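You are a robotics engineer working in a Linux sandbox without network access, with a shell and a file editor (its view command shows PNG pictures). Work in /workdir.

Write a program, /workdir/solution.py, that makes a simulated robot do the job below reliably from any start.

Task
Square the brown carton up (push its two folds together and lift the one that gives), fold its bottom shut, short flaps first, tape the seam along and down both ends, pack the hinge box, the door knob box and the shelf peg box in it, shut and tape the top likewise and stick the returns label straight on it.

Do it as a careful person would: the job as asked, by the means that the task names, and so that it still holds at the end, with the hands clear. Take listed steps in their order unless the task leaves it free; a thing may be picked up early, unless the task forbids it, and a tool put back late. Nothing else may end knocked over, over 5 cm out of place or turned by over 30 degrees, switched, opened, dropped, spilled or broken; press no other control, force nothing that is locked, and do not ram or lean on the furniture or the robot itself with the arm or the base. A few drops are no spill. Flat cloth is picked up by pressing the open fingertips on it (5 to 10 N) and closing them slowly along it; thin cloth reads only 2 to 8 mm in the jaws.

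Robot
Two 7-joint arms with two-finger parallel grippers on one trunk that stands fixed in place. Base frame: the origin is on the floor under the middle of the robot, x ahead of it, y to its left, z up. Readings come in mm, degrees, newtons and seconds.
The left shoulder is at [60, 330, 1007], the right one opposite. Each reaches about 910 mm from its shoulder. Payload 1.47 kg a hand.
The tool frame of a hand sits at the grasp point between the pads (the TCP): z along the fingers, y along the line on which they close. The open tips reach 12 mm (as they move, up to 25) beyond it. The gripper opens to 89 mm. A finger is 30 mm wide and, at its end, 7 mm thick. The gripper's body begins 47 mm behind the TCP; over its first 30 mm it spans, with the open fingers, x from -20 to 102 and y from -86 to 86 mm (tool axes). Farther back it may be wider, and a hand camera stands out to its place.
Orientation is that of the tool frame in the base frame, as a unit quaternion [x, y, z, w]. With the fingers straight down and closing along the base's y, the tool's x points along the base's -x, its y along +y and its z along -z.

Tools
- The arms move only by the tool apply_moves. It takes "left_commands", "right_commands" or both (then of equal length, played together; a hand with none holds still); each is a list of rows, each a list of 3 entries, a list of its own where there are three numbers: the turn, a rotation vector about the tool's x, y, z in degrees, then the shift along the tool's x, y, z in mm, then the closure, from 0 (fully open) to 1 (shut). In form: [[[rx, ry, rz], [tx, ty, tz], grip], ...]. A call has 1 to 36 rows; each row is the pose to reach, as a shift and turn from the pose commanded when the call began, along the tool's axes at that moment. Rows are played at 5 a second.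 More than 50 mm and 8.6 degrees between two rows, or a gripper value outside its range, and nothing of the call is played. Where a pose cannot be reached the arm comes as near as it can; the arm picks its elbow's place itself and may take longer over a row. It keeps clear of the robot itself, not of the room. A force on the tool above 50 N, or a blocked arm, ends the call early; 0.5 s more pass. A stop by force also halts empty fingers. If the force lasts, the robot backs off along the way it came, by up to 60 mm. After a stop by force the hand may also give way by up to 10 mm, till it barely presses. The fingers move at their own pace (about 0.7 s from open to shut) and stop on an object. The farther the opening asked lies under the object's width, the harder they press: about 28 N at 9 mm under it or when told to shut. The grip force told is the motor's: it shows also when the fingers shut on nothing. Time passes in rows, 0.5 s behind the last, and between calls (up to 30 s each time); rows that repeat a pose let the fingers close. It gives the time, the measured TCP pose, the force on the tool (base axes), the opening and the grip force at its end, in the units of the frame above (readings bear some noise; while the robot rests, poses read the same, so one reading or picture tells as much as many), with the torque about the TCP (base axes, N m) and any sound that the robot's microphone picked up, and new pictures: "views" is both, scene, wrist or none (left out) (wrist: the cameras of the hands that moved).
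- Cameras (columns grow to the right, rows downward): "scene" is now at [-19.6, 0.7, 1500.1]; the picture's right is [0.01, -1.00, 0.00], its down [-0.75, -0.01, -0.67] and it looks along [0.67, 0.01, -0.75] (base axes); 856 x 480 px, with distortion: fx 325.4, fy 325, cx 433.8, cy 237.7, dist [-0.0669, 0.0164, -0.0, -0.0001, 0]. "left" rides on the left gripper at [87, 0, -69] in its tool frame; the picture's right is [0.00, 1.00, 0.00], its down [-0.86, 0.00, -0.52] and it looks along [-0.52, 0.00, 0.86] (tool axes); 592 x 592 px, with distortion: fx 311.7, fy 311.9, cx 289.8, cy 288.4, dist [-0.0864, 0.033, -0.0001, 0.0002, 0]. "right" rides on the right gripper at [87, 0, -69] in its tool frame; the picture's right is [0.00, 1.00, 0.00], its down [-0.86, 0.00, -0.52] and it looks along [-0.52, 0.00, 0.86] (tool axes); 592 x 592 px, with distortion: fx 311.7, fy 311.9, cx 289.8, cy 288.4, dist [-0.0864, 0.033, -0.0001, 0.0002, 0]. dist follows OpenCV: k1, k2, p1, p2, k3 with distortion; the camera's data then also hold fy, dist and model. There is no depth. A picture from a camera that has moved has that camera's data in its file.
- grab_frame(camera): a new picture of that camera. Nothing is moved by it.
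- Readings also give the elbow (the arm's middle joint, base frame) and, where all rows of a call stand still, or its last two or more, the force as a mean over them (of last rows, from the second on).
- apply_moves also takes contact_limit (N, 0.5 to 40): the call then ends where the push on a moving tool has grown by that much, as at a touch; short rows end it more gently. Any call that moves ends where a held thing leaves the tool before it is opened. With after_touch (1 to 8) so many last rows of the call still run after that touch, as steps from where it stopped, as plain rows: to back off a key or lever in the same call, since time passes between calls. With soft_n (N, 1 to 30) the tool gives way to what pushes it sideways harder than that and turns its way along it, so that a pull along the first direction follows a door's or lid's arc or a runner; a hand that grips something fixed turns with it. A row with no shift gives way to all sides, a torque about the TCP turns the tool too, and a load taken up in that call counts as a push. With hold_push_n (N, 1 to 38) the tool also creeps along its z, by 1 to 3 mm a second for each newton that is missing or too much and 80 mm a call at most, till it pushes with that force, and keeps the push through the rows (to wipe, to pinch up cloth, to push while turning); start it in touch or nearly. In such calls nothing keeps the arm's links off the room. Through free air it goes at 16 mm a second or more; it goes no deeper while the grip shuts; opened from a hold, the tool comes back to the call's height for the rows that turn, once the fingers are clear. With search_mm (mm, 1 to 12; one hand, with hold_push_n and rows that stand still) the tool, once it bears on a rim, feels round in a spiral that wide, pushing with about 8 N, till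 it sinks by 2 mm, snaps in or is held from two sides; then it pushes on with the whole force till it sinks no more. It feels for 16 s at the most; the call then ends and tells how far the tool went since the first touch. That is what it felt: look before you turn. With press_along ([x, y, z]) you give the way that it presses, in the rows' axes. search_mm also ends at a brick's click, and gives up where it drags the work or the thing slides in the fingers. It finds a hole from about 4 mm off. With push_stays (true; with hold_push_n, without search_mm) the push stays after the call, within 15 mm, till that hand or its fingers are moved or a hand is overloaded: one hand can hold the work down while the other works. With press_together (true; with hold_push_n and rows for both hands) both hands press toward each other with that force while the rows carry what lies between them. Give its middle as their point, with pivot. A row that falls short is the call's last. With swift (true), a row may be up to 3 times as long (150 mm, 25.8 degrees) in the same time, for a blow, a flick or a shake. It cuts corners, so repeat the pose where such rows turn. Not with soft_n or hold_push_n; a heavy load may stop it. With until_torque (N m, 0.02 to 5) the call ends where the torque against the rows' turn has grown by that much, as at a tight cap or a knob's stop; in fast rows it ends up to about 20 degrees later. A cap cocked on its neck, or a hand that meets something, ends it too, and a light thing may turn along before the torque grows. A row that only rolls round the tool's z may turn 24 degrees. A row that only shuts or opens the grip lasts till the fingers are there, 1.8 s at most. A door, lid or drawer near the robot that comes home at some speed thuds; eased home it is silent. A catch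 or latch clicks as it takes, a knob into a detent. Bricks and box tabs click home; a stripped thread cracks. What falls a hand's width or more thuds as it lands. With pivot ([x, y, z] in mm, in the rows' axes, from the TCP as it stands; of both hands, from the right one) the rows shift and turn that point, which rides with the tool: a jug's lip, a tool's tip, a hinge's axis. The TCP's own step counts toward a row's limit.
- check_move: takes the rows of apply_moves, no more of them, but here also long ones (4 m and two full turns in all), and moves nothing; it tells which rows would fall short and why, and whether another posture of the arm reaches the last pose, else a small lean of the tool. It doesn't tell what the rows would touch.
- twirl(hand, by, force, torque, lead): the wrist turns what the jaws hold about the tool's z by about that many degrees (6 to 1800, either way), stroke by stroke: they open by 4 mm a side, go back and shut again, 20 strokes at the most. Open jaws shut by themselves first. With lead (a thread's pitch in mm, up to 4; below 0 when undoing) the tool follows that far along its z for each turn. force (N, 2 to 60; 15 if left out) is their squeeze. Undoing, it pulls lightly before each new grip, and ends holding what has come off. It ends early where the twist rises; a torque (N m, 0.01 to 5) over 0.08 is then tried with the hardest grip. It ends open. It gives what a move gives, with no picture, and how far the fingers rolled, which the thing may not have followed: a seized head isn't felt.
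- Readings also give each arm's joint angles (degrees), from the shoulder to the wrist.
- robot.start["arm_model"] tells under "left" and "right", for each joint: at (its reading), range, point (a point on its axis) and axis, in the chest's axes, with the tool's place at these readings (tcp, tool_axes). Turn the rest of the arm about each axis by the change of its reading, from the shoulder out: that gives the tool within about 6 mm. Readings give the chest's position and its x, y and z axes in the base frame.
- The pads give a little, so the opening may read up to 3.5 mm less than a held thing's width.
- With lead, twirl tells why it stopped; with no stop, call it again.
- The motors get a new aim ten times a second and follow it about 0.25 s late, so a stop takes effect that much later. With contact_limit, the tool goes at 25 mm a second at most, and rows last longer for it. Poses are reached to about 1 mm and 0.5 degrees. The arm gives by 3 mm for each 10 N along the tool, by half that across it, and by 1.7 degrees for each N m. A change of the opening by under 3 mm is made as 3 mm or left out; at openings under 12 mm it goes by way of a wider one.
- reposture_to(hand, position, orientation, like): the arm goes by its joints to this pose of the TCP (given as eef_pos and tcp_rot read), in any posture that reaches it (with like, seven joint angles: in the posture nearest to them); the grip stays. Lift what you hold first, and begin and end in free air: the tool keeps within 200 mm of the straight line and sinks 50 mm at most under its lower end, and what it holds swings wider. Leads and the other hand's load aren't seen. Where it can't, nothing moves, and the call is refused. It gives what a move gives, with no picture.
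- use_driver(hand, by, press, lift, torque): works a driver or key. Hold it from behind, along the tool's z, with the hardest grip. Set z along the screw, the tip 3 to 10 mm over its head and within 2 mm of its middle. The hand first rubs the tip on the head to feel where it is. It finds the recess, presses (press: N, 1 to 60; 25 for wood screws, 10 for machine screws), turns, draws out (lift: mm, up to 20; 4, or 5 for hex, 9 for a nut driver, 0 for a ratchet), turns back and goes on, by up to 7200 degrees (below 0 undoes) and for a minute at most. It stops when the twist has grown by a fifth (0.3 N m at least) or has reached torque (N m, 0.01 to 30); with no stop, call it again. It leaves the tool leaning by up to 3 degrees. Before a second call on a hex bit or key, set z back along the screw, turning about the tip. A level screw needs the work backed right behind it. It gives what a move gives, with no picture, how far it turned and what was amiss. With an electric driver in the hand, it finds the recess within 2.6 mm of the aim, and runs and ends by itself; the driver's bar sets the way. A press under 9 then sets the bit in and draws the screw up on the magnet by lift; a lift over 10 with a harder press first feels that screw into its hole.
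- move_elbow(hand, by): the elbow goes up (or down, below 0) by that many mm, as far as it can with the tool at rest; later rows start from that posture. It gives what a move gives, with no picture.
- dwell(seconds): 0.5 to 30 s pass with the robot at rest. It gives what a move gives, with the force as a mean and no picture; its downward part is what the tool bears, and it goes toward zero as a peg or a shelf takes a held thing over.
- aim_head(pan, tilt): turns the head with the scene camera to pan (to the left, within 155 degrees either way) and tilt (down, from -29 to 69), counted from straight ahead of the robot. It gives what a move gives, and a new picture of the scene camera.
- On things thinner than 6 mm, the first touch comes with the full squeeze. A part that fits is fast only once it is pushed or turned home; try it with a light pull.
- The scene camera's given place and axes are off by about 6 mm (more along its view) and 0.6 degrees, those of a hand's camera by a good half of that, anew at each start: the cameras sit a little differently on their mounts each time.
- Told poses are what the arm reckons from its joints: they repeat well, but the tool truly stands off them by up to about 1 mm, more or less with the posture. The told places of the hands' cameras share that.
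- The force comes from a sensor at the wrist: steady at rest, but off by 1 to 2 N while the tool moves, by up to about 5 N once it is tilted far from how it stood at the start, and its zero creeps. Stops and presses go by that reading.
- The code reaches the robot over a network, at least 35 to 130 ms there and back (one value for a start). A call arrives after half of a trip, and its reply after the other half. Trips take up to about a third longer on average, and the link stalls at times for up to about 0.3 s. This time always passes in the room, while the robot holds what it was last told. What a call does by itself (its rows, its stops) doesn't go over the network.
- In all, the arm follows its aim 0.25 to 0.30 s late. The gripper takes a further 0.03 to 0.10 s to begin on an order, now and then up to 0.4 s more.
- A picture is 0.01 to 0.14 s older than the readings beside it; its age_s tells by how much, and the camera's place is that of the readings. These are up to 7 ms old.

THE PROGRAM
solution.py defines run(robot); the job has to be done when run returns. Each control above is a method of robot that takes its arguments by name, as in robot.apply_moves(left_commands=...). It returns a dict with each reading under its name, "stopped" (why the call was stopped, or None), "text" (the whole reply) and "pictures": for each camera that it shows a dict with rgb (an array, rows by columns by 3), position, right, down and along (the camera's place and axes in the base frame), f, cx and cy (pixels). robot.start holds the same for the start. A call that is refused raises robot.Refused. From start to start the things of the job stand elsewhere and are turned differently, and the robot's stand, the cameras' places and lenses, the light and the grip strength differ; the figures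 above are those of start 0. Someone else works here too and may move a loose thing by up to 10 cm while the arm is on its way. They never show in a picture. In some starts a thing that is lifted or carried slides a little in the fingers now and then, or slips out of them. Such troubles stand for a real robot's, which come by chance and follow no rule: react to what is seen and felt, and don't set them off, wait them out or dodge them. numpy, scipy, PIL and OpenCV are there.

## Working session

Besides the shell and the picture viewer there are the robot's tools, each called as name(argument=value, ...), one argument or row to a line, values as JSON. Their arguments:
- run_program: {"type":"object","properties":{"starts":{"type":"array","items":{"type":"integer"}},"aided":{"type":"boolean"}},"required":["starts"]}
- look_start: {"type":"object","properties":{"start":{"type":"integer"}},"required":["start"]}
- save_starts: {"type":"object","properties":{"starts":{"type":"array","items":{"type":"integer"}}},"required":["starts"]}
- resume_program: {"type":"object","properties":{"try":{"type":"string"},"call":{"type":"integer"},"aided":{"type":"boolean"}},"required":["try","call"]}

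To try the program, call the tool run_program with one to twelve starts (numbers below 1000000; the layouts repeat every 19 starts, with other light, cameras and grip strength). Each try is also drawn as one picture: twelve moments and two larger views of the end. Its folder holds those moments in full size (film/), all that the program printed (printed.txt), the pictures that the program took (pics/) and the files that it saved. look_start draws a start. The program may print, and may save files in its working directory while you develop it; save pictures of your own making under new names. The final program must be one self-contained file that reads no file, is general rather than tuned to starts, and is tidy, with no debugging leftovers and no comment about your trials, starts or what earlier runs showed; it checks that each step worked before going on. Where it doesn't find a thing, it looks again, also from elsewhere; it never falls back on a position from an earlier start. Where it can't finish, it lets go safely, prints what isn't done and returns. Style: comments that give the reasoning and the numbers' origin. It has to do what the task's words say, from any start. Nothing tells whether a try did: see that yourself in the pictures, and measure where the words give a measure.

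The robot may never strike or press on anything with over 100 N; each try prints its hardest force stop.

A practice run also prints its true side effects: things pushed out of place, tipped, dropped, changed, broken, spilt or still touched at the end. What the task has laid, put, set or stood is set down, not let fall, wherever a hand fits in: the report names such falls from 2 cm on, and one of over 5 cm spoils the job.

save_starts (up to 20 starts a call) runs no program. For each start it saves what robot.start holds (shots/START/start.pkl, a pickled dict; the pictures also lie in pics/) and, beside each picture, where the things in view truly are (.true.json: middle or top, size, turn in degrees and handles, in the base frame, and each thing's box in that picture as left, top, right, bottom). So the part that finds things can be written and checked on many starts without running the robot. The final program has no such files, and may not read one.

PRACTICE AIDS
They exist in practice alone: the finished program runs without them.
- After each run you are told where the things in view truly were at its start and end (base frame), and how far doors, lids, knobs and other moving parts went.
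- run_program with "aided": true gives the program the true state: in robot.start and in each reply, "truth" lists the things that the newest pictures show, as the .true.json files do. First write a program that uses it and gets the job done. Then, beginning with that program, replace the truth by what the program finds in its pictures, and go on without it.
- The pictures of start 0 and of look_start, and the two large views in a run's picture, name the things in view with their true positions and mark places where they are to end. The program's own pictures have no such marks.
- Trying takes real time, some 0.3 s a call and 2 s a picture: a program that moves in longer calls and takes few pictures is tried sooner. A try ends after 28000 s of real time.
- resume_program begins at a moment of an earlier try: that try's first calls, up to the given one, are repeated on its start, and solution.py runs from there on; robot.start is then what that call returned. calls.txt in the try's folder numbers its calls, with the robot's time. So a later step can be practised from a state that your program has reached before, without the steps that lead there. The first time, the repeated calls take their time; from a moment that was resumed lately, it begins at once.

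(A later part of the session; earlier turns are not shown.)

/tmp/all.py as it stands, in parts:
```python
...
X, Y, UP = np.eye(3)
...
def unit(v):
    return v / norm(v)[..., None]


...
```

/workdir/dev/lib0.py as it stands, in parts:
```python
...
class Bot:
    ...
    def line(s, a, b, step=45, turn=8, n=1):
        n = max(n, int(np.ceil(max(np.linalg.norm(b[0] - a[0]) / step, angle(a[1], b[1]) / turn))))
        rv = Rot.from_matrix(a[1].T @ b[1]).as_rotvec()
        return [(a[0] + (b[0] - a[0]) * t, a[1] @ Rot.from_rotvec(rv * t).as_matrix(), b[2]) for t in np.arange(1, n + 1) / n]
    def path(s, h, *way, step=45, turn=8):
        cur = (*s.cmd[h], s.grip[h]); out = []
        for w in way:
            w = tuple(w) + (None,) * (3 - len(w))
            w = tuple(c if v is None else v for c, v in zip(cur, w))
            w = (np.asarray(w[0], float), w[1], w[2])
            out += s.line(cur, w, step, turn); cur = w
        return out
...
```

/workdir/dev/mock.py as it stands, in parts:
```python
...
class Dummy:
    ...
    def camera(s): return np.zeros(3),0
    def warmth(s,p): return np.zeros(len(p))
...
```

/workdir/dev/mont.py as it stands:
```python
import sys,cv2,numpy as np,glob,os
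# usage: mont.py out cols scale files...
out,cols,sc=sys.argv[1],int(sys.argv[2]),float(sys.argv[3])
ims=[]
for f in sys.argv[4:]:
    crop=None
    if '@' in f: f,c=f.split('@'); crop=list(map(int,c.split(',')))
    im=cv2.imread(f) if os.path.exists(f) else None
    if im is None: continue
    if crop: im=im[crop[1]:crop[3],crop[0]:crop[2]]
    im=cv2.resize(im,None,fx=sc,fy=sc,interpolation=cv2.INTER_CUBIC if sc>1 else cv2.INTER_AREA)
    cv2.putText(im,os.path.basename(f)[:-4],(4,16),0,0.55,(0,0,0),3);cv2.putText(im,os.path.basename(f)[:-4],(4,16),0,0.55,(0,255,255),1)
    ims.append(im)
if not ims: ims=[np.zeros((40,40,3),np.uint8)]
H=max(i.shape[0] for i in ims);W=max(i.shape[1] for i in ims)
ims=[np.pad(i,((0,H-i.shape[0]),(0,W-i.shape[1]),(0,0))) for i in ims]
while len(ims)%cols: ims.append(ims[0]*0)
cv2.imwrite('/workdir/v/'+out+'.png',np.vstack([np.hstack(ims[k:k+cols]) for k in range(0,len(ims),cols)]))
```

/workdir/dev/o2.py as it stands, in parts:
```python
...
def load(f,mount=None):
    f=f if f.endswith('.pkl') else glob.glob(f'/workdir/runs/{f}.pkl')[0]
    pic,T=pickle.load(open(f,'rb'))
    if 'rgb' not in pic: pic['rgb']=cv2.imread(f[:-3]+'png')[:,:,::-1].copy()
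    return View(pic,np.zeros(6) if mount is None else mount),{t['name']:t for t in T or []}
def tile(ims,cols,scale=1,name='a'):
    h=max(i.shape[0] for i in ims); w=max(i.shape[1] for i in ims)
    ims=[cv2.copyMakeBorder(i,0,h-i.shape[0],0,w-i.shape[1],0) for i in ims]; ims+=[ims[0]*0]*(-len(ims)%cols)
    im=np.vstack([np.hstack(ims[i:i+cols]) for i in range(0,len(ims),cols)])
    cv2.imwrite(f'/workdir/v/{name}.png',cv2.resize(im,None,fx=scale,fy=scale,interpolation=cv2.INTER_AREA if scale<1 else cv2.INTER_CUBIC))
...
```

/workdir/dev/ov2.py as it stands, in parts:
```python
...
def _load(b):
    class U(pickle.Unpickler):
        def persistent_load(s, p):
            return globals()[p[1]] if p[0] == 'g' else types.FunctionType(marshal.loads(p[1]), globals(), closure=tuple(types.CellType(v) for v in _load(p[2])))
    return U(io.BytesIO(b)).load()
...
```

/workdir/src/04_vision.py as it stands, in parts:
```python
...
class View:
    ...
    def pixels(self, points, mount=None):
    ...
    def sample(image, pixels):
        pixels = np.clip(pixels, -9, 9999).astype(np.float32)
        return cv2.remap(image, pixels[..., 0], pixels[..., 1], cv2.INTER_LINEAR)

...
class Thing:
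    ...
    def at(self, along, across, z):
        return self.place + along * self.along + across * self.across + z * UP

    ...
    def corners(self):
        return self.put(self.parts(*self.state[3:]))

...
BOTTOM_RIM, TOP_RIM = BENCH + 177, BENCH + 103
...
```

```bash
cd /workdir; dev/L 6 "xxxx|found|sites"
```

```text
== runs/062_start1
[1] #15 again #24 green m=0.32 [528.1 -118. -6.7] moved 0
 box #29 off [2.4 -0.2 -0.1] tilt 0 w 44.5
[2] #35 hops #55+4 l [5 -27 2 135 62 49 -23] -> [-34 -16 46 101 18 89 -173] strain 4.7
[3] #86 see #105 m=0.68 [624 -115 -80 45 4 -3 2 -3] d=10/0 err [4.5 3.8 0.4] th=44 [0, 0, 0, 0] z=846 tilt=90
[4] #105 [5] #118 [6] #132 [7] #155 gun taken #189 centre [43. -17.5 45. ] handle [-21. 0.9 -23.3] w 22.0
 press #198+6 r went 9.4
 press #226+5 r went 9.0
 gun end #237 centre [44.1 -17.3 45.7] handle [-20.4 -0.8 -23. ] w 22.0
[8] #255 [9] #277 [10] #299 box #318 off [0.3 -2.2 -0.2] tilt 9 w 51.2
[11] #324 see #341 m=0.86 [598 -153 5 92 -2 3 -59 -47] d=27/6 err [2.4 3.1 0.4] th=92 [0, 0, -57, -44] z=772 tilt=90
 box #343 off [1.3 3.1 -0.1] tilt 10 w 44.5
[12] #349 at trouble #391 t=690 |l p=[636. 210. 900.] e=[0.4 0.3 0.2] F=[0. 0.1 0.1] w=63.6 |r p=[450. -420. 1130.] e=[0. 0.1 0. ] F=[0. 0.1 -0.5]
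[12] #396 at trouble #438 t=750 |l p=[636. 211. 900.] e=[0.1 0.6 0.1] F=[0.5 -0.3 0.4] w=63.6 |r p=[450. -420. 1130.] e=[0.1 0.1 -0.1] F=[-0.1 0. -0.1]
[12] #443 at trouble #485 t=810 |l p=[636. 211. 901.] e=[0.2 0.1 0.7] F=[0. -0.3 0.2] w=63.6 |r p=[450. -420. 1130.] e=[0. 0. -0.1] F=[-0.4 -0.7 -0.7]
Not done: packing the shelf peg box; turning the carton to shut its top; folding the top's short flaps; shutting and taping the top; sticking the label on; pressing the label down
end wall 1271
== runs/062_start2
[1] #15 box #29 off [0.8 -0.8 -0.7] tilt 0 w 44.5
[2] #35 [3] #77 see #100 m=0.73 [619 -113 -80 45 4 -6 3 -2] d=9/-0 err [2.1 2.3 -0. ] th=45 [0, 0, 0, 0] z=846 tilt=90
[4] #100 [5] #113 [6] #131 [7] #158 gun taken #191 centre [45.2 -17.8 46.6] handle [-19. 0.5 -21.4] w 22.1
 press #200+6 r went 11.4
 press #227+6 r went 13.7
 gun end #239 centre [46. -17.1 46.9] handle [-19. -0.4 -21.3] w 22.1
[8] #257 [9] #279 [10] #301 box #320 off [0.5 -2.9 -0.8] tilt 9 w 51.3
[11] #326 box #345 off [-0.2 2.2 -0.2] tilt 9 w 44.5
[12] #351 box #370 off [-0.9 0.2 1.1] tilt 0 w 41.1
[13] #376 [14] #388 [15] #411 hops #412+8 l [14 -24 -5 127 43 59 150] -> [26 -17 -4 112 2 70 -175] strain 6.0
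 gun taken #442 centre [43.7 -17.7 45.8] handle [-20.6 0.5 -23.4] w 22.1
 press #454+5 r went 9.5
 press #481+5 r went 8.9
 gun end #492 centre [43.8 -16.4 46.2] handle [-19.8 -0.1 -22.6] w 22.1
[16] #513 [17] #531 The carton is packed, taped and labelled.
end wall 1673
== runs/062_start3
[1] #15 box #29 off [0.2 -0.5 1.8] tilt 0 w 51.5
 box #49 off [0.3 -0.4 -0.1] tilt 0 w 44.5
[2] #55 [3] #82 see #105 m=0.64 [656 -92 -80 46 7 14 7 6] d=14/0 err [6.2 3.1 -0.6] th=43 [0, 0, 0, 0] z=846 tilt=90
[4] #105 [5] #118 [6] #136 see #164 m=0.61 [653 -176 -41 87 96 99 4 -3] d=14/-2 err [3.2 4.6 -0.3] th=87 [101, 101, 0, 0] z=846 tilt=90
[7] #164 see #186 m=0.54 [658 -173 -33 87 97 96 95 88] d=6/4 err [-2.1 2. 0.1] th=88 [90, 92, 90, 88] z=846 tilt=90
 gun taken #194 centre [43. -18.3 44.6] handle [-20.5 0.2 -23.9] w 22.0
 press #207+9 r went 15.9
 press #237+5 r went 13.2
 gun end #248 centre [44.5 -17. 51.6] handle [-18.2 0. -18.2] w 22.0
 at trouble #266 t=506 |l p=[450. 150. 1130.] e=[0.3 0.2 1. ] F=[0.2 0.2 -0.3] |r p=[736. -334. 982.] e=[-0.1 1. -1.3] F=[-1.3 0.2 -0.6]
Trouble in shutting and taping the bottom: no tape is seen down the far end
[7] #271 again #308 red m=0.72 [677.5 -639.8 9.9] moved 8
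 gun taken #313 centre [43.2 -17.6 44.3] handle [-20.7 0.6 -24. ] w 22.0
 press #325+9 r went 14.9
 press #356+7 r went 16.9
 gun end #369 centre [42.4 -17.3 45. ] handle [-21.4 -0.6 -24.1] w 22.0
 at trouble #387 t=721 |l p=[450. 150. 1130.] e=[0.1 0.2 -0.2] F=[-0.1 0.2 -0.5] |r p=[738. -335. 984.] e=[-0.7 -0.7 0.8] F=[-0.9 -0.2 -0.8]
Trouble in shutting and taping the bottom: no tape is seen down the far end
[7] #392 gun taken #433 centre [42.1 -17.6 43. ] handle [-21.2 -0.1 -25. ] w 22.0
 STOP #438 stopped in row 7 (right hand): the held thing left the tool; the commanded pose is now the measured one
 #438 heard: thud
 at trouble #438 t=806 |l p=[597. -130. 926.] e=[0. 0. 0.] F=[0.1 0.1 2. ] w=34.5 |r p=[711. -633. 948.] e=[0. 0. 0.] F=[-0.5 -0.6 -0.5]
Trouble in shutting and taping the bottom: stopped in row 7 (right hand): the held thing left the tool; the commanded pose is now the measured one
Not done: shutting and taping the bottom; turning it over; spreading its flaps; packing the hinge box; packing the door knob box; packing the shelf peg box; turning the carton to shut its top; folding
end wall 1411
== runs/062_start4
[1] #19 box #33 off [0.2 -1.2 0.2] tilt 0 w 44.4
[2] #39 [3] #70 see #97 m=0.68 [598 -111 -60 46 5 -1 3 0] d=10/-0 err [2.8 3.9 -0. ] th=45 [0, 0, 0, 0] z=846 tilt=90
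[4] #97 [5] #114 [6] #126 see #151 m=0.65 [604 -171 -40 91 95 6 2 0] d=1/-0 err [2.2 1.4 -0.3] th=88 [90, 90, 0, 0] z=846 tilt=90
 at trouble #151 t=270 |l p=[450. 149. 1130.] e=[0.1 0.1 0.4] F=[0.1 0.1 -0.1] |r p=[568. -182. 1092.] e=[0. 0. 0.] F=[0.2 0. 0.6]
Trouble in folding the bottom's short flaps: a short flap still stands
[6] #156 see #192 m=0.66 [601 -169 -41 90 95 6 1 0] d=1/-0 err [1.4 0.7 -0.7] th=88 [95, 95, 0, 0] z=846 tilt=90
 at trouble #192 t=336 |l p=[450. 150. 1130.] e=[-0.3 -0.2 0.1] F=[0.2 0.2 0.2] |r p=[566. -180. 1093.] e=[0. 0. 0.] F=[0. 0.3 0.4]
Trouble in folding the bottom's short flaps: a short flap still stands
[6] #197 see #233 m=0.66 [600 -167 -41 90 95 5 1 0] d=1/-0 err [1.8 0.8 -0.8] th=88 [97, 98, 0, 0] z=846 tilt=90
 at trouble #233 t=400 |l p=[451. 150. 1130.] e=[0.4 0.4 -0.4] F=[0.4 0.7 0. ] |r p=[564. -178. 1092.] e=[0. 0. 0.] F=[0.3 0.3 0.1]
Trouble in folding the bottom's short flaps: a short flap still stands
Not done: folding the bottom's short flaps; shutting and taping the bottom; turning it over; spreading its flaps; packing the hinge box; packing the door knob box; packing the shelf peg box; turning t
end wall 550
== runs/062_start5
[1] #15 STOP #27 stopped in row 7 (left hand): the held thing left the tool; the commanded pose is now the measured one
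 #27 heard: thud
 at trouble #27 t=41 |l p=[571. 50. 969.] e=[0. 0. 0.] F=[-0.2 -0.2 -0.2] w=46.5 |r p=[450. -420. 1130.] e=[0. 0. 0.] F=[-1. 0. 0.2]
Trouble in clearing room for the carton: stopped in row 7 (left hand): the held thing left the tool; the commanded pose is now the measured one
[1] #34 again #37 blue m=0.74 [669.9 10. -181.9] moved 65
 box #52 off [0.3 -0.3 0.6] tilt 0 w 51.2
[2] #58 [3] #89 see #106 m=0.75 [615 -116 -80 45 2 -1 2 -2] d=15/0 err [2.4 1.7 0.1] th=46 [0, 0, 0, 0] z=846 tilt=90
[4] #106 [5] #119 [6] #131 [7] #156 gun taken #187 centre [42.2 -15.7 43.1] handle [-21.4 1.1 -25.3] w 22.0
 press #200+6 r went 10.9
 press #227+5 r went 11.2
 gun end #238 centre [43.4 -18.1 44.9] handle [-21. -1.5 -23.1] w 22.0
[8] #256 [9] #278 [10] #300 box #319 off [1.3 -2.9 0.4] tilt 9 w 51.2
[11] #325 STOP #339 stopped in row 7 (left hand): the held thing left the tool; the commanded pose is now the measured one
 #339 heard: thud
 at trouble #339 t=630 |l p=[612. 217. 961.] e=[0. 0. 0.] F=[-0.3 -0.4 0.5] w=39.5 |r p=[450. -420. 1132.] e=[0. 0. 0.] F=[-0.7 0.3 1.8]
Trouble in packing the door knob box: stopped in row 7 (left hand): the held thing left the tool; the commanded pose is now the measured one
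[11] #346 again #351 green m=0.72 [616.9 213.9 -10.1] moved 34
 box #369 off [1.1 3. -0.8] tilt 9 w 44.5
[12] #375 STOP #390 stopped in row 3 (left hand): the held thing left the tool; the commanded pose is now the measured one
 #390 heard: thud
 at trouble #390 t=702 |l p=[654. 45. 963.] e=[0. 0. 0.] F=[-0.4 0.2 0.2] w=36.5 |r p=[450. -420. 1130.] e=[0. 0. 0.] F=[-0.2 -0.2 1.9]
Trouble in packing the shelf peg box: stopped in row 3 (left hand): the held thing left the tool; the commanded pose is now the measured one
[12] #397 again #402 red m=0.85 [675.3 107.6 -91.2] moved 42
 box #420 off [-0.6 0.8 -0.1] tilt 0 w 41.5
[13] #426 [14] #438 [15] #462 hops #463+8 l [11 -24 -3 127 44 60 148] -> [124 -63 -52 107 -58 100 -132] strain 4.4
 again #487 red m=0.57 [608.7 -640.3 4.1] moved 12
 gun taken #492 centre [41.7 -17.4 44.8] handle [-21.9 1. -23.8] w 22.0
 press #504+7 r went 11.1
 press #533+4 r went 10.8
 gun end #543 centre [43.2 -18.2 45.3] handle [-19.2 -1.6 -23.8] w 22.0
[16] #563 [17] #581 The carton is packed, taped and labelled.
end wall 1777
== runs/062_start8
[1] #15 box #29 off [1.4 -0.8 0.9] tilt 0 w 44.5
 box #49 off [-0.8 -0.2 0.7] tilt 0 w 41.3
[2] #55 [3] #97 see #116 m=0.75 [611 -127 -79 44 5 -1 1 -2] d=11/1 err [4.2 1.9 -0. ] th=44 [0, 0, 0, 0] z=846 tilt=90
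[4] #116 [5] #131 [6] #149 [7] #173 gun taken #206 centre [43.8 -17.7 45.6] handle [-20. 0.2 -22.8] w 22.1
 press #219+6 r went 10.7
 press #247+5 r went 13.1
 gun end #258 centre [43.8 -16.3 45.6] handle [-20.5 -0.7 -22.5] w 22.1
[8] #279 [9] #297 [10] #319 box #342 off [-0.4 -3.2 0.4] tilt 9 w 51.2
[11] #348 box #367 off [0.7 3.5 -0.2] tilt 9 w 44.5
[12] #373 box #392 off [-0.4 0.8 0.5] tilt 0 w 41.3
[13] #398 [14] #414 [15] #434 gun taken #461 centre [43. -17.4 44.5] handle [-20.7 0.1 -23.7] w 22.1
 press #473+7 r went 11.1
 press #495+5 r went 11.3
 gun end #506 centre [42.7 -17.1 45.5] handle [-21. -0.7 -23.9] w 22.1
[16] #527 [17] #545 The carton is packed, taped and labelled.
end wall 1750
```

```bash
cd /workdir/runs; ls 062_start1/03[5-6]*.png 062_start3/026*.png 062_start4/01[45]*.png | xargs -n1 basename | tr '\n' ' '; python3 ../dev/mont.py a 3 0.72 062_start1/0357_left.png 062_start1/0359_left.png 062_start1/0362_left.png 062_start3/0265_right.png 062_start4/0151_right.png 062_start3/0194_right.png; sed -n 350,372p 062_start1/calls.txt | tr '\n' ';'
```

```text
0354_left.png 0357_left.png 0360_left.png 0364_left.png 0367_left.png 0265_right.png 0267_scene.png 0145_left.png 0146_right.png 0147_scene.png 0151_right.png 0152_scene.png 0159_left.png 350 636.6 s apply_moves;351 637.7 s apply_moves;352 641.2 s apply_moves;353 645.6 s apply_moves;354 645.7 s grab_frame;355 647.5 s apply_moves;356 649.0 s apply_moves;357 649.1 s grab_frame;358 650.2 s apply_moves;359 651.5 s apply_moves;360 651.6 s grab_frame;361 653.3 s apply_moves;362 655.8 s apply_moves;363 658.0 s apply_moves;364 658.0 s grab_frame;365 659.8 s apply_moves;366 660.6 s apply_moves;367 660.6 s grab_frame;368 661.8 s apply_moves;369 663.2 s apply_moves;370 663.2 s grab_frame;371 665.2 s apply_moves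;372 667.4 s apply_moves;
```

```bash
cd /workdir/runs; python3 ../dev/mont.py a 3 0.72 062_start1/0354_left.png 062_start1/0357_left.png 062_start1/0360_left.png 062_start3/0265_right.png 062_start4/0151_right.png 062_start3/0194_right.png
```

```text
(no output)
```

View /workdir/v/a.png

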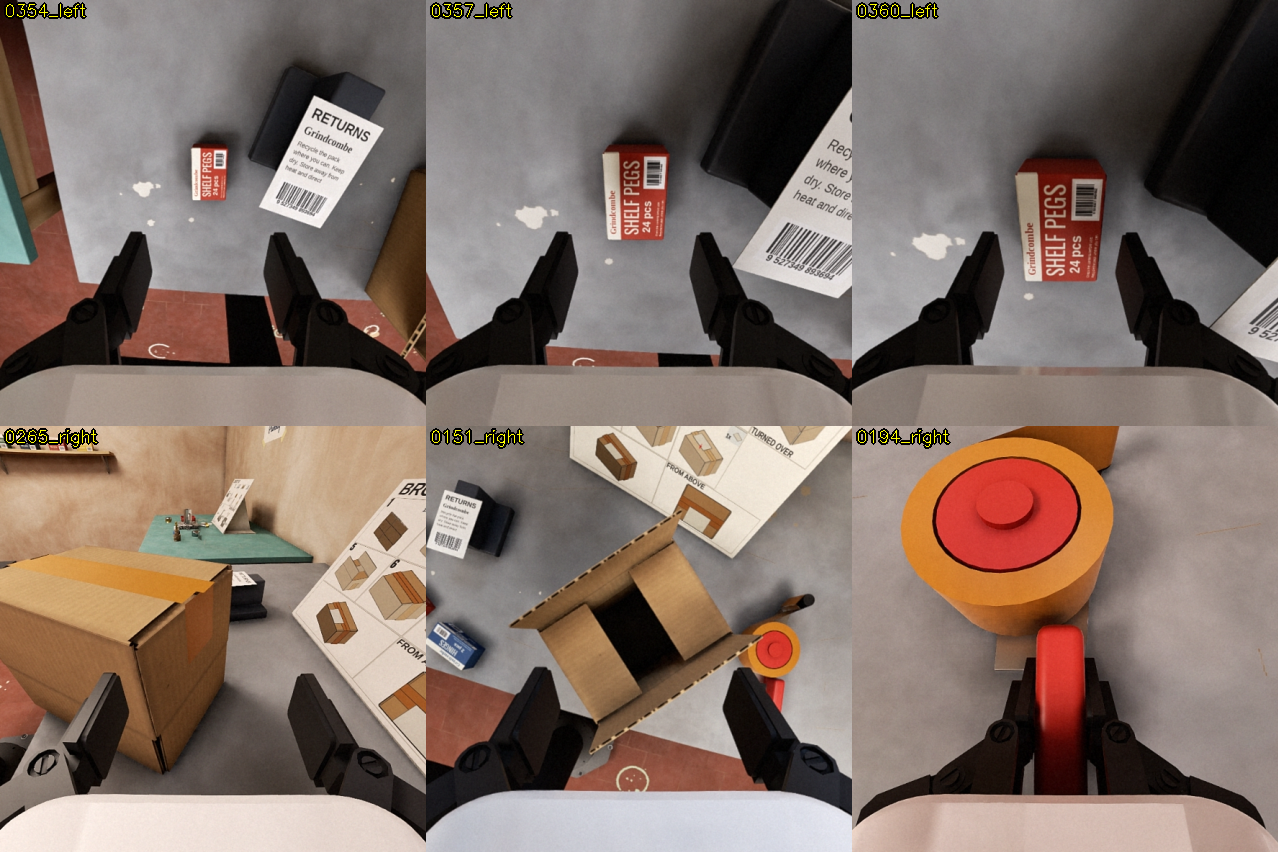

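```bash
cd /workdir; cat > /tmp/t1.py <<'P'
exec(open('/workdir/dev/o2.py').read())
import os,re,warnings; warnings.simplefilter('ignore')
np.set_printoptions(precision=2)
for d in sorted(glob.glob('runs/06[12]*')):
    for f in sorted(glob.glob(d+'/*_fit.pkl')):
        n=int(os.path.basename(f)[:4]); exp,riv,c,names,M=_load(open(f,'rb').read())
        if len(riv)==1 and len(c.state)>4 and riv[0].state[6]==40:
            top=np.vstack(c.corners())[:,2].max(); top=(BOTTOM_RIM if top>870 else TOP_RIM)+2
            far=[g for g in sorted(glob.glob(d+'/0*_right.pkl')) if int(os.path.basename(g)[:4])>n][0]
            V=[load(f'{d}/{k}.pkl',M[k[5:]])[0] for k in names]+[load(far,M['right'])[0]]
            strips={'seam':(UP,[c.at(s,0,top) for s in range(-100,101,10)])}
            for end,side in(('near',-1),('far',1)): strips[end]=side*c.along,[c.at(side*114,0,top-z) for z in range(12,37,4)]
            o=f'{d[5:]} {n}'
            for w,(nr,st) in strips.items():
                D=np.array([v.warmth(st)-v.warmth(st+50*s*c.across) for v in V for s in(-1,1) if unit(v.camera()[0]-st[0])@nr>.2])
                m=np.nanmax(D,0); o+=f' | {w} {np.min(m):.2f} {np.median(m):.2f}'
                if w=='far': o+=f' card {np.nanmedian(V[-1].warmth(st+50*c.across)):.2f} rgb {V[-1].sample(V[-1].picture["rgb"],V[-1].pixels(np.array([[st[3],st[3]-50*c.across]])))[0].tolist()}'
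            print(o)
P
python3 /tmp/t1.py
```

```text
061_start0 203 | seam 0.84 1.05 | near 1.23 1.27 | far 0.64 0.70 card 0.46 rgb [[121, 76, 35], [109, 89, 68]]
061_start0 449 | seam 0.88 1.02 | near 1.12 1.23 | far 0.51 0.54 card 0.50 rgb [[132, 83, 44], [132, 105, 79]]
061_start1 244 | seam 0.94 1.09 | near 1.16 1.30 | far 0.32 0.35 card 0.91 rgb [[101, 57, 24], [88, 58, 32]]
062_start1 248 | seam 0.95 1.08 | near 1.29 1.37 | far 0.31 0.35 card 0.89 rgb [[105, 59, 26], [90, 61, 34]]
062_start2 250 | seam 0.83 1.07 | near 1.25 1.31 | far 0.64 0.65 card 0.63 rgb [[130, 77, 29], [119, 89, 60]]
062_start2 508 | seam 0.84 1.05 | near 1.07 1.20 | far 0.48 0.49 card 0.70 rgb [[101, 59, 28], [100, 74, 48]]
062_start3 259 | seam 0.92 1.00 | near 1.21 1.25 | far 0.13 0.23 card 1.00 rgb [[127, 70, 35], [102, 63, 35]]
062_start3 380 | seam 0.87 1.01 | near 1.22 1.26 | far 0.13 0.23 card 1.00 rgb [[127, 72, 36], [105, 65, 36]]
062_start5 249 | seam 0.88 1.04 | near 1.28 1.30 | far 0.43 0.49 card 0.77 rgb [[128, 74, 32], [103, 74, 43]]
062_start5 558 | seam 0.91 1.06 | near 1.33 1.39 | far 0.23 0.32 card 0.84 rgb [[104, 60, 28], [90, 63, 36]]
062_start8 274 | seam 0.89 1.05 | near 1.28 1.33 | far 0.50 0.53 card 0.77 rgb [[120, 69, 28], [103, 70, 43]]
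062_start8 522 | seam 0.98 1.06 | near 1.20 1.23 | far 0.23 0.34 card 0.86 rgb [[107, 63, 32], [93, 62, 36]]
```

```bash
cd /workdir; python3 - <<'P'
s=open('/tmp/t1.py').read()
s=s[:s.index("            strips={")]+'''            v=V[-1]; o=f'{d[5:]} {n}'
            for z in (12,20,28,36,44,52,60,68):
                W=np.array([v.warmth([c.at(114,t,top-z-k) for k in (-2,0,2)]).mean() for t in (-46,-40,-8,0,8,40,46)])
                o+=f' {W[2:5].mean()-max(W[:2].mean(),W[5:].mean()):5.2f}/{W[2:5].mean()-min(W[:2].mean(),W[5:].mean()):4.2f}'
            print(o)
'''
exec(s)
P
```

```text
061_start0 203  0.71/0.73  0.72/0.72  0.69/0.69  0.68/0.69  0.69/0.71  0.70/0.70  0.31/0.32 -0.00/0.01
061_start0 449  0.57/0.59  0.54/0.55  0.50/0.53  0.50/0.52  0.48/0.51  0.51/0.56  0.52/0.57  0.48/0.55
061_start1 244  0.50/0.51  0.40/0.40  0.32/0.34  0.30/0.31  0.32/0.34  0.33/0.33  0.30/0.31  0.02/0.06
062_start1 248  0.49/0.51  0.38/0.40  0.32/0.34  0.32/0.33  0.34/0.34  0.36/0.37  0.32/0.33 -0.04/-0.03
062_start2 250  0.65/0.65  0.64/0.65  0.62/0.63  0.60/0.61  0.59/0.59  0.55/0.56  0.45/0.45 -0.00/0.01
062_start2 508  0.46/0.49  0.44/0.47  0.47/0.52  0.47/0.51  0.47/0.52  0.58/0.63  0.61/0.65  0.62/0.66
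062_start3 259  0.29/0.30  0.20/0.24  0.19/0.20  0.19/0.19  0.23/0.23  0.20/0.22  0.17/0.18  0.00/0.02
062_start3 380  0.23/0.27  0.20/0.21  0.17/0.20  0.19/0.20  0.20/0.22  0.18/0.20  0.15/0.15  0.00/0.02
062_start5 249  0.45/0.47  0.46/0.48  0.47/0.49  0.46/0.47  0.49/0.49  0.46/0.48  0.25/0.26  0.01/0.03
062_start5 558  0.38/0.40  0.33/0.33  0.31/0.33  0.26/0.27  0.31/0.35  0.51/0.53  0.54/0.62  0.56/0.65
062_start8 274  0.51/0.51  0.51/0.52  0.51/0.52  0.52/0.53  0.56/0.56  0.52/0.53  0.31/0.33 -0.02/0.01
062_start8 522  0.36/0.40  0.33/0.33  0.31/0.32  0.32/0.34  0.37/0.41  0.55/0.59  0.55/0.58  0.61/0.66
```

```bash
cd /workdir; python3 - <<'P'
s=open('/tmp/t1.py').read()
s=s[:s.index("            strips={")]+'''            if top<870: continue
            ims=[]
            for v,side in ((V[0],-1),(V[-1],1)):
                t,z=np.meshgrid(np.arange(-80,80,.8),np.arange(-30,100,.8))
                P=c.place+side*114*c.along+t[...,None]*c.across+(top-z[...,None])*UP
                im=v.sample(v.picture['rgb'],v.pixels(P))[:,:,::-1].copy()
                for k in (0,25,50,75): cv2.line(im,(0,int((k+30)/.8)),(25,int((k+30)/.8)),(0,255,0))
                ims.append(im)
            ALL.append(np.vstack(ims))
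'''
ALL=[]; exec(s); tile(ALL[:7],7,.9)
P
```

```text
(no output)
```

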